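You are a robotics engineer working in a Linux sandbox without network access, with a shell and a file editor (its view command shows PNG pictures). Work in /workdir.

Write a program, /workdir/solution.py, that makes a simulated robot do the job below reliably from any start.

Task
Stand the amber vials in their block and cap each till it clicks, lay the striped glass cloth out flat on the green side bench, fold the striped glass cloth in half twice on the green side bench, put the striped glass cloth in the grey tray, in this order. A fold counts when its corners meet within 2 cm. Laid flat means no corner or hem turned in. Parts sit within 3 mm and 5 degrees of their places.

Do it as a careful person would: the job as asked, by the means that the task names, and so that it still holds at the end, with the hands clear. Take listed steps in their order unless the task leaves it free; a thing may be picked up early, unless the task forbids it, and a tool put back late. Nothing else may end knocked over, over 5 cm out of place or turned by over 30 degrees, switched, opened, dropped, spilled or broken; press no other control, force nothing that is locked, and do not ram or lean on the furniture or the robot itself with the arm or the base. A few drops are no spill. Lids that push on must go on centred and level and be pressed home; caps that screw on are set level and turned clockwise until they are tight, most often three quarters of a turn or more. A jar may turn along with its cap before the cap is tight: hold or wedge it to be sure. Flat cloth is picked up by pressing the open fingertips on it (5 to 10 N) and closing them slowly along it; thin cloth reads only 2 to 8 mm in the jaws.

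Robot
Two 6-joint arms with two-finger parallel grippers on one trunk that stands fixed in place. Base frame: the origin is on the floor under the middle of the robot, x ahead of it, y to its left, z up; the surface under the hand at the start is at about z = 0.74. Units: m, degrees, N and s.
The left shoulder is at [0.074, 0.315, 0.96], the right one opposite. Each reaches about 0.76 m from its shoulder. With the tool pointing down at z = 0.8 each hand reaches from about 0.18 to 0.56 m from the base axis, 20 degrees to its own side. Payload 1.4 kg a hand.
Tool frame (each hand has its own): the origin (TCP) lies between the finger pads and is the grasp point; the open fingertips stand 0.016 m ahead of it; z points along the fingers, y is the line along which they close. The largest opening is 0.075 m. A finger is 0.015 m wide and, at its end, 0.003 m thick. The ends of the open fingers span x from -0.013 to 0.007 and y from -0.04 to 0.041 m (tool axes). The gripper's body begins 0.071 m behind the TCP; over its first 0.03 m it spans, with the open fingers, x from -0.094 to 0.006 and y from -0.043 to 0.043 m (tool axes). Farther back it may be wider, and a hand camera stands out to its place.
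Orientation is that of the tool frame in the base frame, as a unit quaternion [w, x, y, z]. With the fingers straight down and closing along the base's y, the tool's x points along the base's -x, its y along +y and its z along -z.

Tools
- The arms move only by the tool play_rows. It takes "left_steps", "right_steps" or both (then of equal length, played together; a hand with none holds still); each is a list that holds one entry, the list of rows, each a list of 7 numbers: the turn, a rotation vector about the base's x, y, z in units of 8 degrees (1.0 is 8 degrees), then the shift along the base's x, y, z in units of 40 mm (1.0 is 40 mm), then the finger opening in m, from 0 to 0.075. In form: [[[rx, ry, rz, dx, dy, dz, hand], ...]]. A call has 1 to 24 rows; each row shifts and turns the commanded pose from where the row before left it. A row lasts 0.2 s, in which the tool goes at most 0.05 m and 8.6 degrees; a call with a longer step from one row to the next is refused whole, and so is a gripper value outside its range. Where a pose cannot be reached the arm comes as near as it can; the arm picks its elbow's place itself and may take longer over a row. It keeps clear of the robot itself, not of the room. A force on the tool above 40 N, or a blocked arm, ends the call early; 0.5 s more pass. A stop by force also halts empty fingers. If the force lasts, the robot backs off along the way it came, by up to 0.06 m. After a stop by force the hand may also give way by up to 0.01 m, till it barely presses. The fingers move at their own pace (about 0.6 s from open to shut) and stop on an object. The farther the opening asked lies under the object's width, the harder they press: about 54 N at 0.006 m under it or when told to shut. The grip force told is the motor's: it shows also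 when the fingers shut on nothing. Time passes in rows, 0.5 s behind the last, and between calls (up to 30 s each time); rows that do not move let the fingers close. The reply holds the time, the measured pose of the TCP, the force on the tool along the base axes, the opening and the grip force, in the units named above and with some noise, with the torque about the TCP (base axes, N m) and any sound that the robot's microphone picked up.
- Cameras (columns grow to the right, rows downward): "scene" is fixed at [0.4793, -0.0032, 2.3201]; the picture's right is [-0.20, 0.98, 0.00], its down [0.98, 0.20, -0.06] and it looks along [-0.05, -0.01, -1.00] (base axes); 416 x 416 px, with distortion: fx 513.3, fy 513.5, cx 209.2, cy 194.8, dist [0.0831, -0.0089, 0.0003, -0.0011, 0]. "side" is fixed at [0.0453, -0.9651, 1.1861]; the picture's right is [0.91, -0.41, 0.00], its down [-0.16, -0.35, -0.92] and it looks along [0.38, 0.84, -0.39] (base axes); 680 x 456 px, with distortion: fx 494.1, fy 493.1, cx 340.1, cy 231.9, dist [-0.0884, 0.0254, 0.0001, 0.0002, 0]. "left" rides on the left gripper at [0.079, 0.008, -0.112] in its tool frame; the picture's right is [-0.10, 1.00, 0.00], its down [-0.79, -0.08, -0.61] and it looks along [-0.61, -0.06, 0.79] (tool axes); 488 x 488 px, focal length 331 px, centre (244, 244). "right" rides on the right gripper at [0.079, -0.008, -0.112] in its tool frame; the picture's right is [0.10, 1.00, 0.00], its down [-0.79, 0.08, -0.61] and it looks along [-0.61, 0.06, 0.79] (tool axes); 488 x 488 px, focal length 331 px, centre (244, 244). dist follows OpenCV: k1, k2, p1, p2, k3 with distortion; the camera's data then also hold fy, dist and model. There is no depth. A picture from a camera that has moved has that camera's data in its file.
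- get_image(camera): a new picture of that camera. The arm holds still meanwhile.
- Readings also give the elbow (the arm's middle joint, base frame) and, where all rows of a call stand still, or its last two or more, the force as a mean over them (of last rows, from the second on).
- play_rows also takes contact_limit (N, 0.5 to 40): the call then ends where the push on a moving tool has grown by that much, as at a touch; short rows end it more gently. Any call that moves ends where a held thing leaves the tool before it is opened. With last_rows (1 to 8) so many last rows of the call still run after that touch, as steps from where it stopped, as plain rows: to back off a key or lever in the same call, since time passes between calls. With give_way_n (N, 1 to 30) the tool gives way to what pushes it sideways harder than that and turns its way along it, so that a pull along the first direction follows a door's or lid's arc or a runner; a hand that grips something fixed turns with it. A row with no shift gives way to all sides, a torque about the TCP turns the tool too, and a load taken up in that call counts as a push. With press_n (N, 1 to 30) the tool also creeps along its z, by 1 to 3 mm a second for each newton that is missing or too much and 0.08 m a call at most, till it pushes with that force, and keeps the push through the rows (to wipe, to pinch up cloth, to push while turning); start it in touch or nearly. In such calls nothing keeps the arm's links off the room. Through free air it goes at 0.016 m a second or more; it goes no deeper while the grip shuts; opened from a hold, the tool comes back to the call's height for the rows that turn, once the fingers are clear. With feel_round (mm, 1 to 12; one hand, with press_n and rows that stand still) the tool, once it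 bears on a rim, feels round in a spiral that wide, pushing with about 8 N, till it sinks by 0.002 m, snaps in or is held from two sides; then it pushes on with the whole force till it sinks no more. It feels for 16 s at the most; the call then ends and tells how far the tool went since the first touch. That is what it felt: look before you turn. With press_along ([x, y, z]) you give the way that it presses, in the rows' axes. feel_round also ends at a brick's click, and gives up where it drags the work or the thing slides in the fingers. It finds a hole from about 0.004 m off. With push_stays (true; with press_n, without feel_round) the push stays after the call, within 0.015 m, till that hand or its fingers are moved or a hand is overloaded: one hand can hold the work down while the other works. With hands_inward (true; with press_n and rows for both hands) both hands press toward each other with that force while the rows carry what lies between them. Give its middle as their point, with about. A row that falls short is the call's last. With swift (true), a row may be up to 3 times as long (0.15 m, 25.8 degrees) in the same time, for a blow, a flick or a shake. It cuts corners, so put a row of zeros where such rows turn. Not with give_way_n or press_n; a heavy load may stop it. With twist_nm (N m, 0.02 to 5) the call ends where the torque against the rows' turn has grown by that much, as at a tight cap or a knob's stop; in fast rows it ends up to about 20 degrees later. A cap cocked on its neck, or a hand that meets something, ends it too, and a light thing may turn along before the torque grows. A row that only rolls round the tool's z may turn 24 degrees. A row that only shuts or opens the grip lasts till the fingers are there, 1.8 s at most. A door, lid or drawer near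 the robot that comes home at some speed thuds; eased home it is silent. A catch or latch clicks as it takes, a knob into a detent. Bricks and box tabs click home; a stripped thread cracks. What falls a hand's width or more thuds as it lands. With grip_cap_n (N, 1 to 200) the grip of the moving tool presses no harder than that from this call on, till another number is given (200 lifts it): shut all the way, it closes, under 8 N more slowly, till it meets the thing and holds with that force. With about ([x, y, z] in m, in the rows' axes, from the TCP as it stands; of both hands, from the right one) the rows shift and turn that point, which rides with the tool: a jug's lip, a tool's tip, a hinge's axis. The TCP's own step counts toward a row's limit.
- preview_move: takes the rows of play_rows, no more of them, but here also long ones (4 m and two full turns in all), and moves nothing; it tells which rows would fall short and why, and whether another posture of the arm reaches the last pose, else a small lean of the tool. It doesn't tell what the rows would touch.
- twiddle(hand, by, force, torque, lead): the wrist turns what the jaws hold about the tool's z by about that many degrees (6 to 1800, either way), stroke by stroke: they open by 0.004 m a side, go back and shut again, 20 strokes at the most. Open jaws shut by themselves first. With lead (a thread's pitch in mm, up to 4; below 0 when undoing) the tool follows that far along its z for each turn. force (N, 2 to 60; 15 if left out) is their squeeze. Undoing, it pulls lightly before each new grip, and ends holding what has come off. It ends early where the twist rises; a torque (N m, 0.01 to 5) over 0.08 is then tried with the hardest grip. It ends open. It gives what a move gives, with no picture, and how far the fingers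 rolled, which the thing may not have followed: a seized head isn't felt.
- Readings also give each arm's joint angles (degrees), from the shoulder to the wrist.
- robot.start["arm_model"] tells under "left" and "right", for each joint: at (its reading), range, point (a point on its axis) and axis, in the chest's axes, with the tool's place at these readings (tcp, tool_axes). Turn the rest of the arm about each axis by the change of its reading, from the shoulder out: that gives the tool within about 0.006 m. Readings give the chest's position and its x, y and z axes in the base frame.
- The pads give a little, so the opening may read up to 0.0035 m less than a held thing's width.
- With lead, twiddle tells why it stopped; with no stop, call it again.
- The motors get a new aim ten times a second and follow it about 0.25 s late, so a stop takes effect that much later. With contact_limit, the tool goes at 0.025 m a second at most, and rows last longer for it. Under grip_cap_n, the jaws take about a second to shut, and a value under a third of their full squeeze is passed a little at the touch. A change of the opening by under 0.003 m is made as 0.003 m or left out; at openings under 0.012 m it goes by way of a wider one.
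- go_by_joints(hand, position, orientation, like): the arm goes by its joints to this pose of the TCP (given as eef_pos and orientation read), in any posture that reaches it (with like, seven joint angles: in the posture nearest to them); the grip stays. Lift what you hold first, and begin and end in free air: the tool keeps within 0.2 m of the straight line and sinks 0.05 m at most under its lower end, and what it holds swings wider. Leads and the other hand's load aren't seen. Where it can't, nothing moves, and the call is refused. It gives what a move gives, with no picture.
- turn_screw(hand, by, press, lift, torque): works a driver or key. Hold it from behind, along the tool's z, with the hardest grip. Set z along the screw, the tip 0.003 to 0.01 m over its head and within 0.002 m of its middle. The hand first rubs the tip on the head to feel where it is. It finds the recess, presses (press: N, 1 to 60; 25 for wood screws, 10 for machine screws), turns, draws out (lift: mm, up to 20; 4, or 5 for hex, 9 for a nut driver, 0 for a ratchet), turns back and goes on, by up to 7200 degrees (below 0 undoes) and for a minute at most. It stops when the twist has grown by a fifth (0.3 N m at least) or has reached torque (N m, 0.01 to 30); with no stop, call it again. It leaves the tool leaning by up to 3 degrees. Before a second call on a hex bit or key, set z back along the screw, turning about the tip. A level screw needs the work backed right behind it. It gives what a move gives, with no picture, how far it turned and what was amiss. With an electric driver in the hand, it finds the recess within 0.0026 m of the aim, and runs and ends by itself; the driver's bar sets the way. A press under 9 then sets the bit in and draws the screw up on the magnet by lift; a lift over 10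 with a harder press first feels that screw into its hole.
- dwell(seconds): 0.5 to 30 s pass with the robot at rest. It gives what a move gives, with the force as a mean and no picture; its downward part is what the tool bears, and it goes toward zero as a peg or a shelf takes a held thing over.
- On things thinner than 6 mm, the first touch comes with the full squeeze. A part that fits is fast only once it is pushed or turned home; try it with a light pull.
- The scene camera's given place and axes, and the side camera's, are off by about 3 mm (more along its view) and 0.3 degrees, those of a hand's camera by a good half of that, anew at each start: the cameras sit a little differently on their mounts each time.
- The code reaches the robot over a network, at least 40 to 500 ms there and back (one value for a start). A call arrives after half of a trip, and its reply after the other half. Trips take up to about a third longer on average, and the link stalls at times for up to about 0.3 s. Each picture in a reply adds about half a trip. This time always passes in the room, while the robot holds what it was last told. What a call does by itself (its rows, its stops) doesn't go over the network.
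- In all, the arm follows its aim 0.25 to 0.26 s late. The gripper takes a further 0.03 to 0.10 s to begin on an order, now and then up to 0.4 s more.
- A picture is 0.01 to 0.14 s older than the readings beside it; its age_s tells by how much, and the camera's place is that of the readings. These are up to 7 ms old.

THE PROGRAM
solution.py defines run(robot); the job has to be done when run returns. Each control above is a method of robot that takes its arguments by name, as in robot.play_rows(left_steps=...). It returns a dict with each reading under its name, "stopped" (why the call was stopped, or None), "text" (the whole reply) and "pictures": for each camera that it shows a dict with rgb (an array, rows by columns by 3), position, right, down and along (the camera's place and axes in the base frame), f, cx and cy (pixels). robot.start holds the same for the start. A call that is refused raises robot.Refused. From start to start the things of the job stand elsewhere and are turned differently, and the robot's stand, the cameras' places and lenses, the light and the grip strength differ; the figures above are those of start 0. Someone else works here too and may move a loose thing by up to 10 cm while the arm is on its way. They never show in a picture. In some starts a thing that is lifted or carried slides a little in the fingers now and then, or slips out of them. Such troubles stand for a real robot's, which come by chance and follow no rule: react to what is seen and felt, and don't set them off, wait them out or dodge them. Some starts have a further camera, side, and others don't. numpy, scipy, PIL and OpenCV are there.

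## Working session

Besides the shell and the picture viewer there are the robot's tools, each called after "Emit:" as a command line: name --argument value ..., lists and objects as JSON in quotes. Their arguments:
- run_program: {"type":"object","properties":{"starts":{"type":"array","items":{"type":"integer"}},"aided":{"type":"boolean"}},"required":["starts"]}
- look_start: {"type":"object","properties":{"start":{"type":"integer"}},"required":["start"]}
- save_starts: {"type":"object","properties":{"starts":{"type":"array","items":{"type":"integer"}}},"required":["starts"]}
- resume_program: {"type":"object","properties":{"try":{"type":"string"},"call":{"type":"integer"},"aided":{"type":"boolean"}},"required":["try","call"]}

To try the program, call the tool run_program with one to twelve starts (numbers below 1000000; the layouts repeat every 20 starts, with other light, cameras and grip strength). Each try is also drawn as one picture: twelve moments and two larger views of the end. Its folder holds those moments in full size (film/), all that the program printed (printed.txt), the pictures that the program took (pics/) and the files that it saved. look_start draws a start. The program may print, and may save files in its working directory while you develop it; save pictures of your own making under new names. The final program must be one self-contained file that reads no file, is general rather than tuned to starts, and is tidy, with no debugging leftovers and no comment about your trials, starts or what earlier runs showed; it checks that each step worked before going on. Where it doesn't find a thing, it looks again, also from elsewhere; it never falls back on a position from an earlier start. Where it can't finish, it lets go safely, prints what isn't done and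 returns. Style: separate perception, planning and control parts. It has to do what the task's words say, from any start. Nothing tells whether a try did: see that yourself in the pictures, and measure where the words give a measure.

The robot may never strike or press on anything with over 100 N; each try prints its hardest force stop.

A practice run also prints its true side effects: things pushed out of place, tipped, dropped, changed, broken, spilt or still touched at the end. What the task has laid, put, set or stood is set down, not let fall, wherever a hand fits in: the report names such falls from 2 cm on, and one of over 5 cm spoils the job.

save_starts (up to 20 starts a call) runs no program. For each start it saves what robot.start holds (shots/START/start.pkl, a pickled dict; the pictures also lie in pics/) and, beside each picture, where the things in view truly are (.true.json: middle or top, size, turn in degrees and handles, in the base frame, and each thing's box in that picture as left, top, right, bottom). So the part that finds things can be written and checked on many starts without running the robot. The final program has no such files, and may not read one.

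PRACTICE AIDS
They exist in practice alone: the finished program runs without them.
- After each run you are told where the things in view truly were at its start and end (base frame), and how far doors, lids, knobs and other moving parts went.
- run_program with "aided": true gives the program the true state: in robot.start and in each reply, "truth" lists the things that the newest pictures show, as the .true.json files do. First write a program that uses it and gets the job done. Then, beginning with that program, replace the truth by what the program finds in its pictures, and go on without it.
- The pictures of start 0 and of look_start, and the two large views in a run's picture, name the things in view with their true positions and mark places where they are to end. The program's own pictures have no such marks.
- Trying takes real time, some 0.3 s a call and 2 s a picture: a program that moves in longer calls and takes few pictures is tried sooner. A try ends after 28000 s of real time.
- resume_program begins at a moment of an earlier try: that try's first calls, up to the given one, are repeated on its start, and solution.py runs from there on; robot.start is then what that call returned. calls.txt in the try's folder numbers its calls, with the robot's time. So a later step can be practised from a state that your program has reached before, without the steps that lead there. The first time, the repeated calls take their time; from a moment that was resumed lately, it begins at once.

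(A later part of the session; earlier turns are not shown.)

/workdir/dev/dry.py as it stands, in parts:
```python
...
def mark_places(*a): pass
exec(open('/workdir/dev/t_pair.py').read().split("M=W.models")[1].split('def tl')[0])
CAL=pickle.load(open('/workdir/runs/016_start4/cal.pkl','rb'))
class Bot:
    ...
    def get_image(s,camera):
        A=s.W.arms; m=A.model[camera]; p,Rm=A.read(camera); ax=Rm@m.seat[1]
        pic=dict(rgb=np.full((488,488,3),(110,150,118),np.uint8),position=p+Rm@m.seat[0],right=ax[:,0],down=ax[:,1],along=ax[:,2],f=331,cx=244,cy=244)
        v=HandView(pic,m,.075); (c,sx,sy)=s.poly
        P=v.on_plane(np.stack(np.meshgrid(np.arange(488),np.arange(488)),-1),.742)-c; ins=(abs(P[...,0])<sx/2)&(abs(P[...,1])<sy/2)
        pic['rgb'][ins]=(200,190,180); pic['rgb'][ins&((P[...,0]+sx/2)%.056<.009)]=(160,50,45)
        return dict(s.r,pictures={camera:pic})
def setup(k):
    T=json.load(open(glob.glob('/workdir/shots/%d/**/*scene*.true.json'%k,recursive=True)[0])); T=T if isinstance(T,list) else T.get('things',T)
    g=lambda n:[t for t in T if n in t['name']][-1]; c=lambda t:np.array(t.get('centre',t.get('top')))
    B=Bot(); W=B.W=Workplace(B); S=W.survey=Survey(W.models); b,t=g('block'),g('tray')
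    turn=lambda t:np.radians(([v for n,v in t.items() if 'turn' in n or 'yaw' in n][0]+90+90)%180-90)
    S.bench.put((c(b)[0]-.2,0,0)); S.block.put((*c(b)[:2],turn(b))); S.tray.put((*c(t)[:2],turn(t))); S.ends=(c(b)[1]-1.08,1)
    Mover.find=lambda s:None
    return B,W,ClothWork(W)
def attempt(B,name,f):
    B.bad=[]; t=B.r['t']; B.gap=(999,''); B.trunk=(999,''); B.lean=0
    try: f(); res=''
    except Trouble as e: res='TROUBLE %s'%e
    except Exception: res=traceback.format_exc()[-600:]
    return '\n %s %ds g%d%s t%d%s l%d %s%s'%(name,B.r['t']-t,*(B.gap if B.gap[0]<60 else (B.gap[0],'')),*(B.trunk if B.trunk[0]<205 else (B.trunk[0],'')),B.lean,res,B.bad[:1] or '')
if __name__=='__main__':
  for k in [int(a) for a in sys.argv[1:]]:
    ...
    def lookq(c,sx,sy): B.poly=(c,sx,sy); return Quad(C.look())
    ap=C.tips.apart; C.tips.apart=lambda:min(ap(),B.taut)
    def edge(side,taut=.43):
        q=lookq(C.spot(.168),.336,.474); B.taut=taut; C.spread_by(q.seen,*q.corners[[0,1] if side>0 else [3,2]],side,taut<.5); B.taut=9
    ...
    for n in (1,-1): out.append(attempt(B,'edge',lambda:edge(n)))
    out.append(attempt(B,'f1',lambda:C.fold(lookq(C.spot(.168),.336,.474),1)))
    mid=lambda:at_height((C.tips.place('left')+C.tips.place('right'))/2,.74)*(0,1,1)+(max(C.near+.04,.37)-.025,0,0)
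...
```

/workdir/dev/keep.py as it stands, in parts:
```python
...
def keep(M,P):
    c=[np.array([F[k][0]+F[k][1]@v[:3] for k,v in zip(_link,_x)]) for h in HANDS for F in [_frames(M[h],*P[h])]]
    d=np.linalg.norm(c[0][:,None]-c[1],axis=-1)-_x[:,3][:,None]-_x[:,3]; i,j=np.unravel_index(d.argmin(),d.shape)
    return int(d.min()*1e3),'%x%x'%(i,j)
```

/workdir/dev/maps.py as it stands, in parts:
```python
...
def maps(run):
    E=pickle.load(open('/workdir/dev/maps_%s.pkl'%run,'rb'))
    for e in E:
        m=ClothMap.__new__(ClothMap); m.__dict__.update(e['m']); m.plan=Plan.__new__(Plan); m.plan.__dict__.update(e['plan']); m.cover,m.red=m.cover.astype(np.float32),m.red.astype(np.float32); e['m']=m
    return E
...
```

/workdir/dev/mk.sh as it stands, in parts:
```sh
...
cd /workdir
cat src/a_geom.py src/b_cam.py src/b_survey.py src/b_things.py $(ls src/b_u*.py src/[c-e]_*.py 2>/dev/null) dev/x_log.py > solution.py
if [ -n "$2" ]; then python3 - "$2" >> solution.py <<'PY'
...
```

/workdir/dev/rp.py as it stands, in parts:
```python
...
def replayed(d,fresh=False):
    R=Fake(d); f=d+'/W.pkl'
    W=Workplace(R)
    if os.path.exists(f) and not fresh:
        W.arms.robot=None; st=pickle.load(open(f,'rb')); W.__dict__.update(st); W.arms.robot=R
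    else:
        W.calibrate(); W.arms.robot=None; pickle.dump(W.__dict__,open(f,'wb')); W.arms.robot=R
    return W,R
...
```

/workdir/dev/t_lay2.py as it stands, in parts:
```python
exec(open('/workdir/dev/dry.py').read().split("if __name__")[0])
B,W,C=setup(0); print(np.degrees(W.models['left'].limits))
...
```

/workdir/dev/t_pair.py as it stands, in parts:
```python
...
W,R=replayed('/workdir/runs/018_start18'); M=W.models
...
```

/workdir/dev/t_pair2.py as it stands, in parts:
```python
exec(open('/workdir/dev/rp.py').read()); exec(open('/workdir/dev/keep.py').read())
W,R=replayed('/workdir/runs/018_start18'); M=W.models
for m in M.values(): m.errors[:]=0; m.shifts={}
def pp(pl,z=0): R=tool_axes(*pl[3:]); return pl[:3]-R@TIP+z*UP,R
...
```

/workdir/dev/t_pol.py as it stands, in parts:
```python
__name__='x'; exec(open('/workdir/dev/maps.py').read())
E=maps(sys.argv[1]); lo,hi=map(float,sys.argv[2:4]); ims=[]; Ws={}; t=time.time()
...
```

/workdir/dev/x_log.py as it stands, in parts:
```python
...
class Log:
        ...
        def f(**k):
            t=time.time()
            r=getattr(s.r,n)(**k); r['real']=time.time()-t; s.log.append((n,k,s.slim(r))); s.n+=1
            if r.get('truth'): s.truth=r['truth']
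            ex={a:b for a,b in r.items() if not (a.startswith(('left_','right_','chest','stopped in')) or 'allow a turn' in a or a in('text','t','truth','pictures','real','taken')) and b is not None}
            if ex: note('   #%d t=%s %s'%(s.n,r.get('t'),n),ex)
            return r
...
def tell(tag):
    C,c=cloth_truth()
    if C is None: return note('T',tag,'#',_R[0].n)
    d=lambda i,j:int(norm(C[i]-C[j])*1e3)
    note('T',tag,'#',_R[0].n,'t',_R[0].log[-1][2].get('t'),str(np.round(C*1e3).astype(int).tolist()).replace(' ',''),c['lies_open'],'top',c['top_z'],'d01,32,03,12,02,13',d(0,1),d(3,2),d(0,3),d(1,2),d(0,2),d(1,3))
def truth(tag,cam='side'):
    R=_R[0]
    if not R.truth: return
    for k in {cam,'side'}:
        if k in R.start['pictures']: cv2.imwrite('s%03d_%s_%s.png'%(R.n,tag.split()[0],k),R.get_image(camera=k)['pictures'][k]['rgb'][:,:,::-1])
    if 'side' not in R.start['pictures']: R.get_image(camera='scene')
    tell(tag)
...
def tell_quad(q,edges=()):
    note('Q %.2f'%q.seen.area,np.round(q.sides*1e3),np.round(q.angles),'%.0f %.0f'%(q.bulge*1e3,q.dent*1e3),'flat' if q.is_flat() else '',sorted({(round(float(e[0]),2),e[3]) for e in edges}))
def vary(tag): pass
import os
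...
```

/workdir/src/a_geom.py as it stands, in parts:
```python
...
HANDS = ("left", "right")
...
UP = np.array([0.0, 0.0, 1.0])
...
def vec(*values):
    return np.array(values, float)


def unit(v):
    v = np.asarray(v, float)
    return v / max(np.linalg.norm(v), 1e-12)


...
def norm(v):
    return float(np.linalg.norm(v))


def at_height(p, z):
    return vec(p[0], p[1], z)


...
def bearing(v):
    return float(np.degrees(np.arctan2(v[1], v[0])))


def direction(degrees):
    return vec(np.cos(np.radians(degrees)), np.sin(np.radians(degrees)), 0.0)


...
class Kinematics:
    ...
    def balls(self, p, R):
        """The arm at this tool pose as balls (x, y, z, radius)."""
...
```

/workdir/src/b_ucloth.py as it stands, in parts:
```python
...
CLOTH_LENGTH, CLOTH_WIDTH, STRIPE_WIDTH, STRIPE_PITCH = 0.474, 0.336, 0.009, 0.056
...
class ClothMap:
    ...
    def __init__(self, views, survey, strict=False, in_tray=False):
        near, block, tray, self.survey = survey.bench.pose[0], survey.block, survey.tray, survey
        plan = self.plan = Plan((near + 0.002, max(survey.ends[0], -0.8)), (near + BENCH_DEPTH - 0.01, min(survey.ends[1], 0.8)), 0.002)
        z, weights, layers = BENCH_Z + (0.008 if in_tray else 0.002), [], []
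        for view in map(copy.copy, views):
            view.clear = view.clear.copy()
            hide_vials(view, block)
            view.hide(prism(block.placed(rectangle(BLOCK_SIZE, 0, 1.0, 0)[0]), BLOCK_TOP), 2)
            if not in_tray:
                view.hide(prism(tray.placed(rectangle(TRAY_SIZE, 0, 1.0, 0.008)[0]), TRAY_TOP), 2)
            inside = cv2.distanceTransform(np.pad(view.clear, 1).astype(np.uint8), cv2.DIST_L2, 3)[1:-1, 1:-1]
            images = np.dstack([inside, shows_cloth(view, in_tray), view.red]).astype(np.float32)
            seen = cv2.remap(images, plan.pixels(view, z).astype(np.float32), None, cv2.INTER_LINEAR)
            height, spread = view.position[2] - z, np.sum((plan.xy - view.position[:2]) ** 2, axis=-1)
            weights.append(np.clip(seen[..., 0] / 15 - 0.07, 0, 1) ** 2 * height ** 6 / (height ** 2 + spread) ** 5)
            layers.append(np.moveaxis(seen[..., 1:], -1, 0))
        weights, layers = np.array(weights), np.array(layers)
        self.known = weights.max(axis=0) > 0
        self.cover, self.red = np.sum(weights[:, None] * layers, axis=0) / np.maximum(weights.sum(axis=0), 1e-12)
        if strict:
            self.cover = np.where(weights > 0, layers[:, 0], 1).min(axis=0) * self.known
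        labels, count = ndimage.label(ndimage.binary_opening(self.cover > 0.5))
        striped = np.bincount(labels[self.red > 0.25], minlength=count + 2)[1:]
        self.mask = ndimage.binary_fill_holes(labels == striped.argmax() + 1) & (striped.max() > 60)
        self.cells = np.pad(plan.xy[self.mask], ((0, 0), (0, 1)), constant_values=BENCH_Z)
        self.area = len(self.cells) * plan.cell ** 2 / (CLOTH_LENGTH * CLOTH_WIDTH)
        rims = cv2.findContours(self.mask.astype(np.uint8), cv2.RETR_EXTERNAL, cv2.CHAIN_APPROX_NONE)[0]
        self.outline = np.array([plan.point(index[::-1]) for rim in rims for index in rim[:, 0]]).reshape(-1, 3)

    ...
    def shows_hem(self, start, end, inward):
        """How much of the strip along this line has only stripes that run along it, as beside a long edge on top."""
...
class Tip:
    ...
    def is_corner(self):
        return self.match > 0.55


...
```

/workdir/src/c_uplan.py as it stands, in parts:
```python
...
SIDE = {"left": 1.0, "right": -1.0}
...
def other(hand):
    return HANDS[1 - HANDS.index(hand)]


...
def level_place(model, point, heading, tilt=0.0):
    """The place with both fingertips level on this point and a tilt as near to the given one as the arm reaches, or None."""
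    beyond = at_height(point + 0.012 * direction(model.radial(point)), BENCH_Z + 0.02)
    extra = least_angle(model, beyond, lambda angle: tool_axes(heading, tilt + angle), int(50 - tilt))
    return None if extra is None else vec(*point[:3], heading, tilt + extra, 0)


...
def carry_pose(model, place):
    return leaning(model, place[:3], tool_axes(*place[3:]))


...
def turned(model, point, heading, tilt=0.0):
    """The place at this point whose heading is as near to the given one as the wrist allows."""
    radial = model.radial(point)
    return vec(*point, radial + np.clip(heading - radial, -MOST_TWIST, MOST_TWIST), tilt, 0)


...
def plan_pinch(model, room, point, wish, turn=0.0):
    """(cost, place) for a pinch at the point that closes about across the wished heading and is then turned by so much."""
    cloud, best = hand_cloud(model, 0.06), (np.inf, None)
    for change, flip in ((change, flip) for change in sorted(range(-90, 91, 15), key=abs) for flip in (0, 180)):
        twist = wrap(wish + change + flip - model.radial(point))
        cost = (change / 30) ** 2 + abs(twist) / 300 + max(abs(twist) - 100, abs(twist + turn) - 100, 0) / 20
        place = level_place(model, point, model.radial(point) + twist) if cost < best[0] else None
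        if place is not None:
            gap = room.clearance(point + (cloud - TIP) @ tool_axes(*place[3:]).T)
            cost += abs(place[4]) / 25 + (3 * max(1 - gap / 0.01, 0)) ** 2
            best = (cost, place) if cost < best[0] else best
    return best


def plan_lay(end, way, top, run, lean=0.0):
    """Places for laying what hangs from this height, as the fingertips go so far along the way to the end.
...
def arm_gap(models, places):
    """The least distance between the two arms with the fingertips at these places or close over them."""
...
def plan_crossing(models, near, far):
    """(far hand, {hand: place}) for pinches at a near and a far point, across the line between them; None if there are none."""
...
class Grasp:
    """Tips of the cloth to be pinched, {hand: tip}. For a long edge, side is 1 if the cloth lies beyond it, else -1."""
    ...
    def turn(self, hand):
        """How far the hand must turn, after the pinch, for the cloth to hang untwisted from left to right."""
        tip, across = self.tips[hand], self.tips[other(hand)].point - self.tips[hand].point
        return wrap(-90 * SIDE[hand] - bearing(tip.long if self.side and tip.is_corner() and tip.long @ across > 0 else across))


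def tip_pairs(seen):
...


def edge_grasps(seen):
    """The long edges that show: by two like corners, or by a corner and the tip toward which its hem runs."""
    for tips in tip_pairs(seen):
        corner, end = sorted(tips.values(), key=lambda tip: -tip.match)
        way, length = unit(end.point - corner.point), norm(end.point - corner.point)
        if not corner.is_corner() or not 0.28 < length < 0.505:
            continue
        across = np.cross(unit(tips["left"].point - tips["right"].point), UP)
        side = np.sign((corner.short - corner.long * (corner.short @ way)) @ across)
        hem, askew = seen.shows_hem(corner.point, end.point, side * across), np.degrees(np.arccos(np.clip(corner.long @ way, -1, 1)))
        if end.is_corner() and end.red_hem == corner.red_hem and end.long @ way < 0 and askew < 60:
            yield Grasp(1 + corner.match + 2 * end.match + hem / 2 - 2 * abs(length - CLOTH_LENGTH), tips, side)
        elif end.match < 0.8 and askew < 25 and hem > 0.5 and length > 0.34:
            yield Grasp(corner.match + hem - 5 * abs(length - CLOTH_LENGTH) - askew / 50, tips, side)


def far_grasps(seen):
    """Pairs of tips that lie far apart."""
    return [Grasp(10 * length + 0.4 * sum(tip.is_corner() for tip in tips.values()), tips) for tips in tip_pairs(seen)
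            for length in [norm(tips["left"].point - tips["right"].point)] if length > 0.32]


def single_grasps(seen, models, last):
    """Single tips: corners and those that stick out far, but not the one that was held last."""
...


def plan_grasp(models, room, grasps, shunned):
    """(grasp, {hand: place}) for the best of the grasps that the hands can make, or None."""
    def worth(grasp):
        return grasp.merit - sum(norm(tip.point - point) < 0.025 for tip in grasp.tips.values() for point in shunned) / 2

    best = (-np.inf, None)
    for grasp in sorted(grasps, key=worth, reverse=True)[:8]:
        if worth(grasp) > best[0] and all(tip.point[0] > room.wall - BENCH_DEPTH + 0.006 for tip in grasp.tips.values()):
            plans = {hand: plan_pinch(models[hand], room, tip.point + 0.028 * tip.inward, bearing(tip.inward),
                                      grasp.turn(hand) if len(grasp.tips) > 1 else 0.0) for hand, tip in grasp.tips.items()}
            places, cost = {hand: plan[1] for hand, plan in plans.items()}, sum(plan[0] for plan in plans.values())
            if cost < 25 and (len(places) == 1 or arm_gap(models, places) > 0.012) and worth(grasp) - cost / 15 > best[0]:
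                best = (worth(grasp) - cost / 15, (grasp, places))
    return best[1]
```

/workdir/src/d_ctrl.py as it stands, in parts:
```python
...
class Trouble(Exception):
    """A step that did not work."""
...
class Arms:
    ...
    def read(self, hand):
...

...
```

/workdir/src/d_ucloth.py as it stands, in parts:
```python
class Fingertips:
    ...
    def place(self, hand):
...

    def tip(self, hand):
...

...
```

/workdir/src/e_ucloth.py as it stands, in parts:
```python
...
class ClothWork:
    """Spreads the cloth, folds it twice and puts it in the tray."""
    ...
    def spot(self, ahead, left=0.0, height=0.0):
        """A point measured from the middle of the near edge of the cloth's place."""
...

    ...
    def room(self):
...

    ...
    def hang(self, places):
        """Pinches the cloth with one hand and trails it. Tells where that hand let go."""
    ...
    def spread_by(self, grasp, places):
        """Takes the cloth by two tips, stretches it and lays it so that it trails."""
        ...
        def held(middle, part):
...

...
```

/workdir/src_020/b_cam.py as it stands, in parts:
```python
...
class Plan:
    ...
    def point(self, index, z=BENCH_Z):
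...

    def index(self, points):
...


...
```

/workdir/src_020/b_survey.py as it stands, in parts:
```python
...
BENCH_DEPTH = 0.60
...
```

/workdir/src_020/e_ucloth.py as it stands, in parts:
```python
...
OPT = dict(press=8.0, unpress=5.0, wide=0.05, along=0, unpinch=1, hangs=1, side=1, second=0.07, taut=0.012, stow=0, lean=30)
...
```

View /workdir/dev/m0.png

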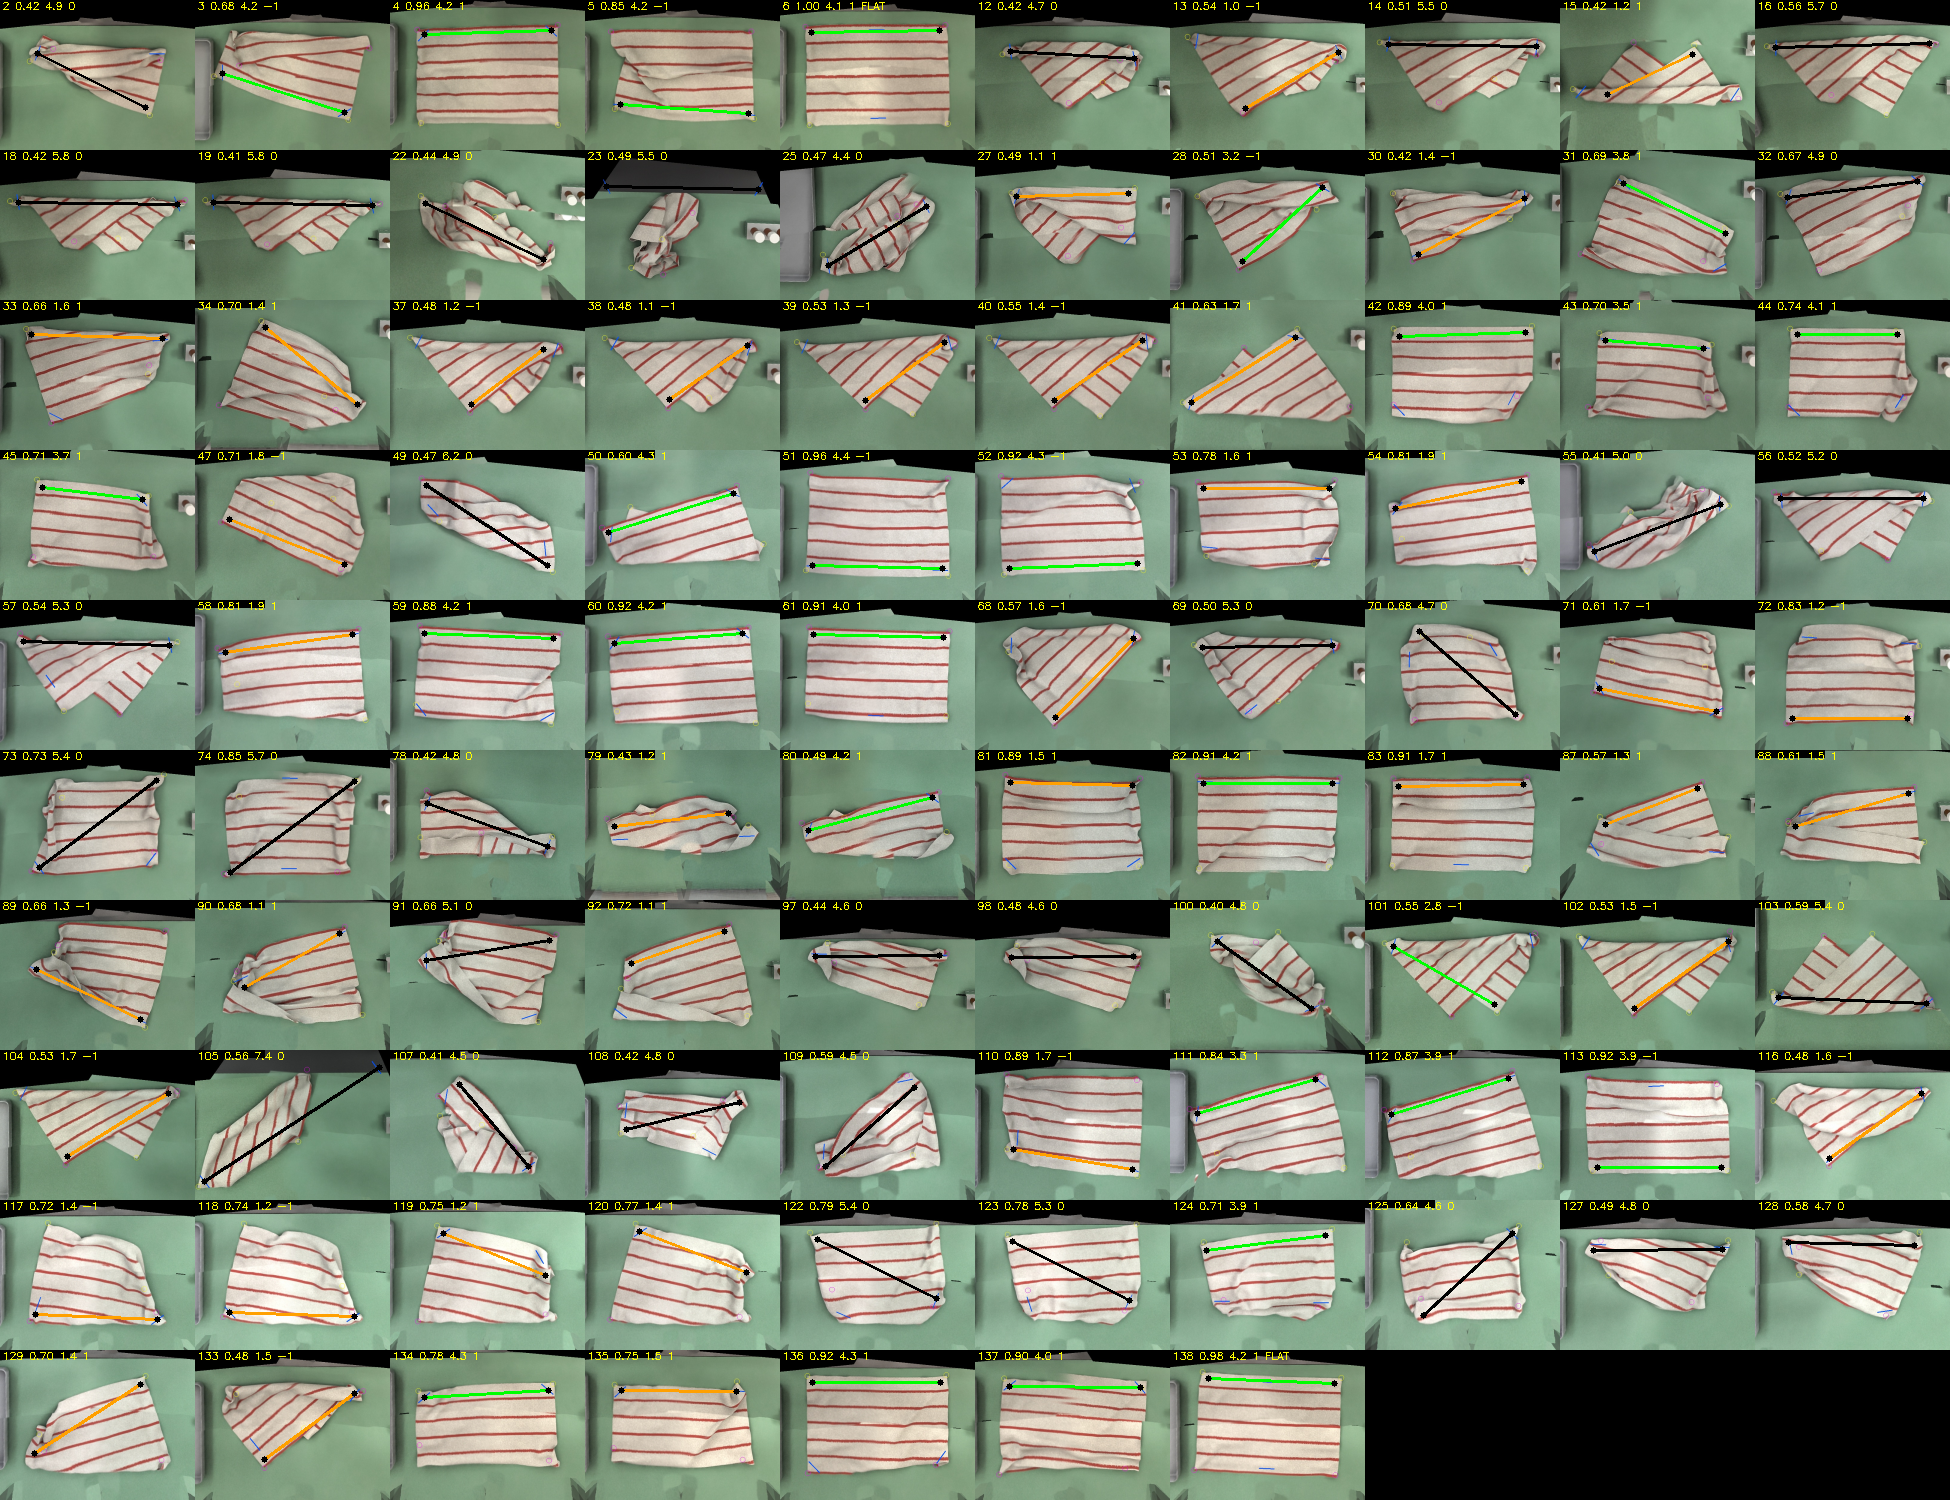

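```bash
cd /workdir && cat > dev/t_pol2.py <<'E'
__name__='x'; exec(open('/workdir/dev/maps.py').read())
np.set_printoptions(precision=2,suppress=True)
E=maps(sys.argv[1])
for i in map(int,sys.argv[2:]):
    e=E[i]; m=e['m']; W=replayed(e['d'])[0]; W.survey.tray.pose,W.survey.block.pose=e['tray'],e['block']; C=ClothWork(W); print(i,[(t.point[:2].round(2).tolist(),round(t.match,2)) for t in m.tips])
    for g in edge_grasps(m):
        pl={h:plan_pinch(W.models[h],C.room(),t.point+.028*t.inward,bearing(t.inward),g.turn(h)) for h,t in g.tips.items()}
        print('  ',round(g.merit,2),g.side,[(round(c,1),p) for c,p in pl.values()],all(p is not None for c,p in pl.values()) and arm_gap(W.models,{h:p[1] for h,p in pl.items()}))
    for tips in tip_pairs(m):
        c,end=sorted(tips.values(),key=lambda t:-t.match); way=unit(end.point-c.point)
        if c.is_corner() and c.long@way>.8: print('    cand',c.point[:2],end.point[:2],'len %.2f askew %.0f hem %.2f'%(norm(end.point-c.point),np.degrees(np.arccos(c.long@way)),m.shows_hem(c.point,end.point,unit(c.short-way*(c.short@way)))))
E
python3 dev/t_pol2.py 020 57 103 122 101
```

```text
57 [([0.27, -0.22], 0.0), ([0.53, -0.07], np.float64(0.9)), ([0.54, 0.12], np.float64(0.91)), ([0.3, 0.31], np.float64(-0.03)), ([0.28, -0.15], 0.0), ([0.37, -0.19], 0.0)]
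    cand [0.54 0.12] [ 0.27 -0.22] len 0.43 askew 5 hem -0.27
    cand [0.54 0.12] [ 0.28 -0.15] len 0.38 askew 0 hem -0.07
    cand [0.54 0.12] [ 0.37 -0.19] len 0.35 askew 15 hem -0.16
    cand [ 0.53 -0.07] [0.3  0.31] len 0.44 askew 0 hem 0.50
103 [([0.4, -0.14], np.float64(0.84)), ([0.59, -0.31], np.float64(-0.5)), ([0.66, 0.17], 0.0), ([0.65, 0.23], np.float64(-0.05)), ([0.4, 0.02], np.float64(0.95)), ([0.63, -0.31], 0.0), ([0.67, -0.14], 0.0), ([0.55, 0.18], 0.0)]
    cand [ 0.4  -0.14] [0.66 0.17] len 0.40 askew 1 hem -0.15
    cand [ 0.4  -0.14] [0.65 0.23] len 0.44 askew 5 hem -0.35
    cand [0.4  0.02] [ 0.59 -0.31] len 0.38 askew 15 hem -0.08
    cand [0.4  0.02] [ 0.63 -0.31] len 0.40 askew 10 hem -0.04
    cand [ 0.4  -0.14] [0.55 0.18] len 0.35 askew 14 hem -0.17
122 [([0.32, -0.26], np.float64(0.87)), ([0.54, 0.19], 0.0), ([0.29, 0.16], np.float64(0.64)), ([0.47, -0.24], 0.0), ([0.58, -0.2], 0.0), ([0.62, -0.16], 0.0), ([0.62, 0.1], 0.0)]
   3.56 1.0 [(np.float64(0.0), array([  0.32,   0.15,   0.74, -35.81,   0.  ,   0.  ])), (np.float64(0.2), array([ 0.34, -0.24,  0.74, 61.43,  0.  ,  0.  ]))] 0.1717964027759516
   1.25 1.0 [(np.float64(0.0), array([  0.32,   0.15,   0.74, -35.81,   0.  ,   0.  ])), (np.float64(0.3), array([ 0.47, -0.21,  0.74, 99.3 ,  0.  ,  0.  ]))] 0.1681831364422871
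    cand [ 0.32 -0.26] [0.29 0.16] len 0.43 askew 8 hem 1.00
    cand [0.29 0.16] [ 0.47 -0.24] len 0.44 askew 10 hem 0.98
    cand [0.29 0.16] [ 0.58 -0.2 ] len 0.46 askew 24 hem -0.73
    cand [0.29 0.16] [ 0.62 -0.16] len 0.46 askew 30 hem -0.74
101 [([0.3, -0.32], np.float64(0.62)), ([0.55, -0.1], np.float64(0.96)), ([0.53, 0.05], np.float64(0.91)), ([0.29, 0.2], np.float64(-0.51)), ([0.26, 0.17], np.float64(-1.02)), ([0.28, -0.28], np.float64(-0.87)), ([0.44, -0.2], 0.0), ([0.39, 0.15], 0.0)]
   2.75 -1.0 [(np.float64(0.6), array([ 0.5 ,  0.05,  0.74, 11.2 , 12.5 ,  0.  ])), (np.float64(0.2), array([ 0.31, -0.29,  0.74, 71.13,  0.  ,  0.  ]))] 0.17865430461693765
   1.08 -1.0 [(np.float64(0.2), array([  0.29,   0.17,   0.74, -86.41,   0.  ,   0.  ])), (np.float64(0.4), array([ 0.52, -0.1 ,  0.74, -0.92,  7.81,  0.  ]))] 0.1546901723721673
   1.44 -1.0 [(np.float64(0.0), array([  0.29,   0.16,   0.74, -28.19,   0.  ,   0.  ])), (np.float64(0.4), array([ 0.52, -0.1 ,  0.74, -0.92,  7.81,  0.  ]))] 0.1729841060672555
    cand [0.53 0.05] [ 0.3  -0.32] len 0.44 askew 1 hem -0.66
    cand [0.53 0.05] [ 0.28 -0.28] len 0.41 askew 4 hem -0.45
    cand [0.53 0.05] [ 0.44 -0.2 ] len 0.27 askew 14 hem -0.47
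    cand [ 0.3  -0.32] [0.29 0.2 ] len 0.51 askew 16 hem -0.64
    cand [ 0.55 -0.1 ] [0.29 0.2 ] len 0.39 askew 4 hem 0.62
    cand [ 0.3  -0.32] [0.26 0.17] len 0.49 askew 13 hem -0.50
    cand [ 0.55 -0.1 ] [0.26 0.17] len 0.39 askew 1 hem 0.92
    cand [ 0.3  -0.32] [0.39 0.15] len 0.48 askew 29 hem -0.72
    cand [ 0.55 -0.1 ] [0.39 0.15] len 0.30 askew 14 hem 0.21
```

```bash
cd /workdir && cat > dev/ed.py <<'E'
# tiny editing helpers
class F:
    def __init__(s,p): s.p='/workdir/'+p; s.s=open(s.p).read()
    def sub(s,a,b):
        assert s.s.count(a)>=1,a
        s.s=s.s.replace(a,b); return s
    def between(s,a,b,new):
        i=s.s.index(a); j=s.s.index(b,i) if b else len(s.s); s.s=s.s[:i]+new+s.s[j:]; return s
    def __enter__(s): return s
    def __exit__(s,t,*a):
        if t is None: open(s.p,'w').write(s.s)
E
python3 - <<'E'
exec(open('/workdir/dev/ed.py').read())
with F('src/b_ucloth.py') as f:
    f.sub('''        labels, count = ndimage.label(ndimage.binary_opening(self.cover > 0.5))
''','''        solid = ndimage.binary_dilation(ndimage.binary_erosion(self.cover > 0.5, iterations=3), iterations=10)
        labels, count = ndimage.label(ndimage.binary_opening(solid & (self.cover > 0.5)))
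''')
with F('src/c_uplan.py') as f:
    f.between("        hem, askew = seen.shows_hem(","\n\ndef far_grasps",'''        hem = max(seen.shows_hem(corner.point, end.point, side * across),
                  seen.shows_hem(corner.point, corner.point + 0.33 * corner.long, corner.short) - 0.2)
        askew = np.degrees(np.arccos(np.clip(corner.long @ way, -1, 1)))
        if end.is_corner() and end.red_hem == corner.red_hem and end.long @ way < 0 and askew < 60 and hem > 0.1:
            yield Grasp(1 + corner.match + 2 * end.match + hem / 2 - 2 * abs(length - CLOTH_LENGTH), tips, side)
        elif end.match < 0.8 and askew < 25 and hem > 0.4 and length > 0.34:
            yield Grasp(corner.match + hem - 5 * abs(length - CLOTH_LENGTH) - askew / 50, tips, side)
''')
    f.sub("if worth(grasp) > best[0] and all(tip.point[0] > room.wall - BENCH_DEPTH + 0.006 for tip in grasp.tips.values()):","if worth(grasp) > best[0]:")
    f.sub('''        if place is not None:
            gap = room''','''        if place is not None and point[0] - 0.022 * abs(direction(place[3])[1]) > room.wall - BENCH_DEPTH + 0.003:
            gap = room''')
with F('dev/x_log.py') as f:
    f.sub("    if not R.truth: return\n","    if not R.truth: return\n    if cam is None: R.get_image(camera='scene'); return tell(tag)\n")
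    f.sub("np.round(q.angles),","np.round(q.matches,2),")
    f.sub(",sorted({(round(float(e[0]),2),e[3]) for e in edges}))",")")
    f.sub("def vary(tag): pass","def vary(*a): pass")
with F('dev/dry.py') as f:
    f.sub("exec(open('/workdir/dev/t_pair.py').read().split(\"M=W.models\")[1].split('def tl')[0])","exec(open('/workdir/dev/keep.py').read())\ndef gap(P,o): return keep(M,P)\ndef vary(*a): pass")
    f.between("    def edge(side","    out.append(attempt(B,'f1'",'''    def act(kind,c,sx,sy,taut=9,side=0):
        m=lookq(c,sx,sy).seen; B.taut=taut
        G=single_grasps(m,W.models,held[-1]) if kind=='hang' else far_grasps(m) if kind=='pair' else [g for g in edge_grasps(m) if g.side==side]
        ch=plan_grasp(W.models,C.room(),G,[])
        if ch is None: raise Trouble('no grasp %d'%len(G))
        held.append(C.hang(ch[1]) if kind=='hang' else C.spread_by(*ch)); B.taut=9
    out.append(attempt(B,'room',C.make_room)); held=[None]
    for v in range(2):
        OPT.update(speed=(.12,.28)[v],swing=v)
        out.append(attempt(B,'hang',lambda:act('hang',C.spot(.15),.18,.4)))
        out.append(attempt(B,'diag',lambda:act('pair',C.spot(.168),.336,.474,.55)))
        for n in (1,-1): out.append(attempt(B,'edge%d'%n,lambda:act('edge',C.spot(.168),.336,.474,.43,n)))
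''')
    f.sub("return '\\n %s %ds g%d%s t%d%s l%d %s%s'%(name,B.r['t']-t,*(B.gap if B.gap[0]<60 else (B.gap[0],'')),*(B.trunk if B.trunk[0]<205","return ' %s %ds g%d%s t%d%s l%d %s%s'%(name,B.r['t']-t,*(B.gap if B.gap[0]<12 else (B.gap[0],'')),*(B.trunk if B.trunk[0]<195")
E
grep -n "^def note\|^def truth" dev/dry.py; time python3 dev/dry.py 0 5 9 10 13
```

```text
4:def truth(*a): pass
0 mid -0.05  room 16s g299 t267 l5 | hang 40s g183 t195 l73 | diag 38s g212 t269 l52 | edge1 43s g171 t268 l68 | edge-1 41s g173 t200 l34 | hang 33s g214 t203 l72 | diag 33s g214 t267 l40 | edge1 37s g171 t267 l57 | edge-1 36s g171 t232 l25 | f1 35s g147@fold289:8/12 t207 l57 | f2 39s g-1737@fold289:6/8 t215 l46 | stow 34s g70 t242 l36 | back 11s g494 t413 l20 
5 mid -0.10  room 16s g299 t267 l5 | hang 40s g32 t201 l90 | diag 37s g217 t224 l45 | edge1 39s g174 t227 l59 | edge-1 39s g202 t179@2/lay_212/lay159:9/10 l29 | hang 33s g65 t208 l84 | diag 32s g218 t224 l34 | edge1 36s g174 t226 l41 | edge-1 36s g200 t221 l27 | f1 4s g219 t224 l26 TROUBLE the cloth's middle line is out of reach| f2 3s g219 t224 l16 TROUBLE the cloth's middle line is out of reach| stow 32s g219 t224 l19 | back 12s g484 t413 l20 
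9 mid -0.05  room 20s g117 t267 l5 | hang 40s g74 t194@6/trai177/lay159:4/5 l83 | diag 38s g214 t265 l52 | edge1 42s g171 t267 l65 | edge-1 41s g171 t200 l34 | hang 33s g212 t192@6/trai177/lay162:0/17 l71 | diag 33s g214 t267 l35 | edge1 36s g170 t267 l46 | edge-1 36s g174 t231 l25 | f1 35s g147@fold289:8/12 t207 l55 | f2 34s g-1637@fold289:6/8 t215 l46 | stow 35s g70 t241 l36 | back 11s g599 t412 l25 
10 mid 0.12  room 18s g299 t267 l36 | hang 39s g25 t204 l96 | diag 38s g210 t226 l55 | edge1 42s g172 t227 l70 | edge-1 42s g204 t171@2/lay_212/lay159:9/10 l31 | hang 33s g63 t210 l88 | diag 33s g212 t225 l38 | edge1 36s g172 t227 l50 | edge-1 36s g209 t217 l31 | f1 4s g212 t225 l30 TROUBLE the cloth's middle line is out of reach| f2 3s g213 t226 l16 TROUBLE the cloth's middle line is out of reach| stow 32s g213 t226 l29 | back 14s g364 t320 l36 
13 mid -0.05  room 38s g64 t267 l42 | hang 40s g190 t226 l77 | diag 38s g218 t268 l56 | edge1 39s g173 t268 l70 | edge-1 40s g178 t201 l33 | hang 34s g220 t233 l75 | diag 33s g219 t267 l45 | edge1 37s g173 t267 l58 | edge-1 38s g178 t237 l33 | f1 4s g221 t265 l32 TROUBLE the cloth's middle line is out of reach| f2 32s g-1272@fold289:4/8 t233 l47 | stow 34s g73 t231 l36 | back 25s g494 t413 l41 
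real	0m42.781s
user	0m42.093s
sys	0m1.568s
```

```bash
cd /workdir && cat > dev/t_cross.py <<'E'
__name__='x'; exec(open('/workdir/dev/dry.py').read())
B,W,C=setup(0); M=W.models
def best(c,half,psi):
    near,far=c-half*direction(psi),c+half*direction(psi); out=(-99,)
    for hand in HANDS:
        for ft in (0,-12):
            F=level_place(M[hand],far,psi,ft)
            for nt in range(0,41,5):
                N=level_place(M[other(hand)],near,psi,nt)
                if F is None or N is None or near[0]-.26*np.sin(np.radians(N[4]))*np.cos(np.radians(psi))<.2: continue
                out=max(out,(int(1e3*arm_gap(M,{hand:F,other(hand):N})),hand[0],int(N[4]),int(F[4])))
    return '%4d'%out[0]+(' %s%02d/%02d'%out[1:] if len(out)>1 else '       ')
for half,xs,ps in ((.148,(.448,.47,.49),(0,-8,-16)),(.103,(.46,),(0,-20,-45))):
  for x in xs:
    for psi in ps: print(half,x,'%3d'%psi,*[best(vec(x,y,.74),half,psi) for y in (-.13,-.1,-.07,-.04,-.01,.02,.05,.08,.11)])
E
time python3 dev/t_cross.py
```

```text
0.148 0.448   0  -39 r10/20  -27 r15/23   12 l20/48   22 l20/42   20 l15/36   20 r20/38   21 r20/43  -15 l15/25  -31 l15/22
0.148 0.448  -8  -13 r10/19   -1 r20/21   10 r10/24   23 r10/28   33 r10/32   41 r20/37   39 r20/43  -34 l00/26  -46 l00/23
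0.148 0.448 -16   19 r25/17   26 r25/19   34 r25/22   43 r25/26   54 r25/30   67 r25/36   63 r25/42  -32 l00/26  -50 l07/23
0.148 0.47   0  -37 r15/25  -18 r00/28   -3 r00/30   17 l25/47   14 l20/41   19 r25/43   16 r25/49  -12 l00/29  -27 l00/27
0.148 0.47  -8  -11 r15/24    1 r15/26   13 r15/29   24 r15/33   31 r20/37   42 r25/42   35 r25/49  -18 l00/30  -45 l04/27
0.148 0.47 -16   21 r30/22   27 r30/25   35 r30/28   45 r30/31   57 r30/36   64 r30/42   60 r30/49  -27 l00/31  -56 l17/28
0.148 0.49   0  -35 r20/29   -8 r00/32   -4 r05/35    3 r20/39   11 r25/43   17 r30/48   -2 l25/37   -9 l00/34  -22 l03/31
0.148 0.49  -8   -8 r20/29    4 r00/31   13 r15/34   23 r20/38   31 r25/42   42 r30/48  -17 l10/38  -20 l05/35  -47 l25/32
0.148 0.49 -16   22 r35/27   29 r35/30   38 r35/33   48 r35/37   60 r35/41   62 r35/47  -23 l10/38  -27 l05/35  -62 l26/32
0.103 0.46   0  -32 r25/13   -6 r05/15    0 r10/18   10 r30/22   22 r30/26   16 r30/30    3 l30/21   -9 l10/17  -16 l06/15
0.103 0.46 -20   33 r40/09   40 r40/11   50 r40/15   49 r30/18   39 r25/23   23 r25/29    3 r25/37  -20 r38/47  -78 l41/16
0.103 0.46 -45   81 r40/-3   78 r40/-1   74 r40/01   70 r40/05   63 r40/11   41 r25/23  -99         -99         -99       
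real	0m4.561s
user	0m4.708s
sys	0m0.036s
```

```bash
cd /workdir && cat > dev/t_cross2.py <<'E'
__name__='x'; exec(open('/workdir/dev/dry.py').read())
import itertools
B,W,C=setup(0); M=W.models
def gap1(P):
    l,r=(M[h].balls(*P[h]) for h in HANDS); return (np.linalg.norm(l[:,None,:3]-r[:,:3],axis=2)-l[:,3:]-r[:,3]).min()
def ev(c,psi,half,hang,A,tf,tn,end,run):
    pl=plan_crossing(M,c-half*direction(psi),c+half*direction(psi))
    if pl is None: return None
    far,places=pl; near=other(far); s=SIDE[far]; A*=s; end=vec(end[0],end[1]*s,.74); way=-direction(A-90*s); lifted=c+(hang+.04)*UP; over=at_height(end-.16*way,lifted[2])
    def held(m,part,tp):
        t=psi+part*(A-psi); return {h:turned(M[h],m+w*half*direction(t),t,places[h][4]+tp*(tt-places[h][4])) for h,w,tt in ((far,1,tf),(near,-1,tn))}
    paths={h:plan_lay(held(end,1,1)[h],way,hang+.008,run,30) for h in HANDS}
    S=[places,held(lifted,0,.5)]+[held(lifted+p*(over-lifted),p,min(1,.5+p)) for p in (.25,.5,.75,1)]+[{h:paths[h][k] for h in HANDS} for k in range(4)]
    g=[];tr=9
    for a,b in zip(S,S[1:]):
        gg=[]
        for u in (.5,1):
            P={h:carry_pose(M[h],a[h]+u*(b[h]-a[h])) for h in HANDS}
            if any(p is None for p in P.values()): return None
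            gg.append(gap1(P)); tr=min([tr]+[np.hypot(q[0],max(abs(q[1])-.08,0)) for p,R in P.values() for q in [p-.245*R[:,2]]])
        g.append(int(min(gg)*1e3))
    return min(g),far[0],int(tr*1e3),g,[int(paths[h][-1][3]-A) for h in (far,near)]
print('fold2')
for psi,cy in ((20,.04),(30,.06)):
  out=[]
  for A,tf,tn,ey in itertools.product((55,70,85),(-20,0),(20,35),(0,.05,.1)):
    r=ev(vec(.47,cy,.74),psi,.103,.135,A,tf,tn,(.38,ey),.28)
    if r: out.append((r[0],A,tf,tn,ey,r[1:]))
  for o in sorted(out,reverse=True)[:5]: print(psi,o)
print('fold1')
for c,psi in (((.45,-.02),-3),((.49,-.06),-7)):
  for A,ey in ((70,0),(60,0),(60,.03)): print(c,A,ey,ev(vec(*c,.74),psi,.148,.212,A,0,10,(.37,ey),.36))
E
time python3 dev/t_cross2.py
```

```text
fold2
20 (35, 85, 0, 35, 0.1, ('l', 257, [44, 36, 35, 46, 57, 70, 67, 67, 74], [0, 0]))
20 (33, 85, 0, 35, 0.05, ('l', 262, [44, 35, 33, 45, 56, 65, 61, 66, 67], [-1, 0]))
20 (33, 70, 0, 35, 0.1, ('l', 194, [44, 36, 33, 38, 46, 40, 41, 67, 67], [0, 0]))
20 (33, 55, 0, 35, 0.1, ('l', 148, [44, 37, 34, 34, 37, 33, 33, 67, 67], [0, 0]))
20 (33, 55, 0, 35, 0.05, ('l', 148, [44, 36, 33, 33, 35, 36, 35, 67, 67], [0, 0]))
30 (36, 85, 0, 35, 0.1, ('l', 257, [38, 36, 40, 51, 59, 70, 67, 67, 74], [0, 0]))
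30 (35, 85, 0, 35, 0.05, ('l', 278, [38, 35, 38, 49, 58, 65, 61, 66, 67], [-1, 0]))
30 (35, 70, 0, 35, 0.1, ('l', 194, [38, 35, 36, 43, 48, 40, 41, 67, 67], [0, 0]))
30 (34, 85, 0, 35, 0, ('l', 270, [38, 34, 37, 48, 56, 59, 54, 61, 47], [-7, 0]))
30 (34, 70, 0, 35, 0.05, ('l', 211, [38, 34, 35, 41, 46, 42, 42, 67, 62], [0, 0]))
fold1
(0.45, -0.02) 70 0 (4, 'r', 194, [4, 42, 94, 111, 124, 149, 133, 101, 101], [0, 0])
(0.45, -0.02) 60 0 (4, 'r', 164, [4, 39, 91, 110, 121, 145, 130, 101, 101], [0, 0])
(0.45, -0.02) 60 0.03 (4, 'r', 163, [4, 38, 91, 108, 118, 141, 127, 101, 101], [0, 0])
(0.49, -0.06) 70 0 (6, 'r', 194, [6, 40, 90, 111, 124, 149, 133, 101, 101], [0, 0])
(0.49, -0.06) 60 0 (6, 'r', 164, [6, 37, 87, 110, 121, 145, 130, 101, 101], [0, 0])
(0.49, -0.06) 60 0.03 (6, 'r', 163, [6, 35, 87, 109, 118, 141, 127, 101, 101], [0, 0])
real	0m18.197s
user	0m18.288s
sys	0m0.052s
```

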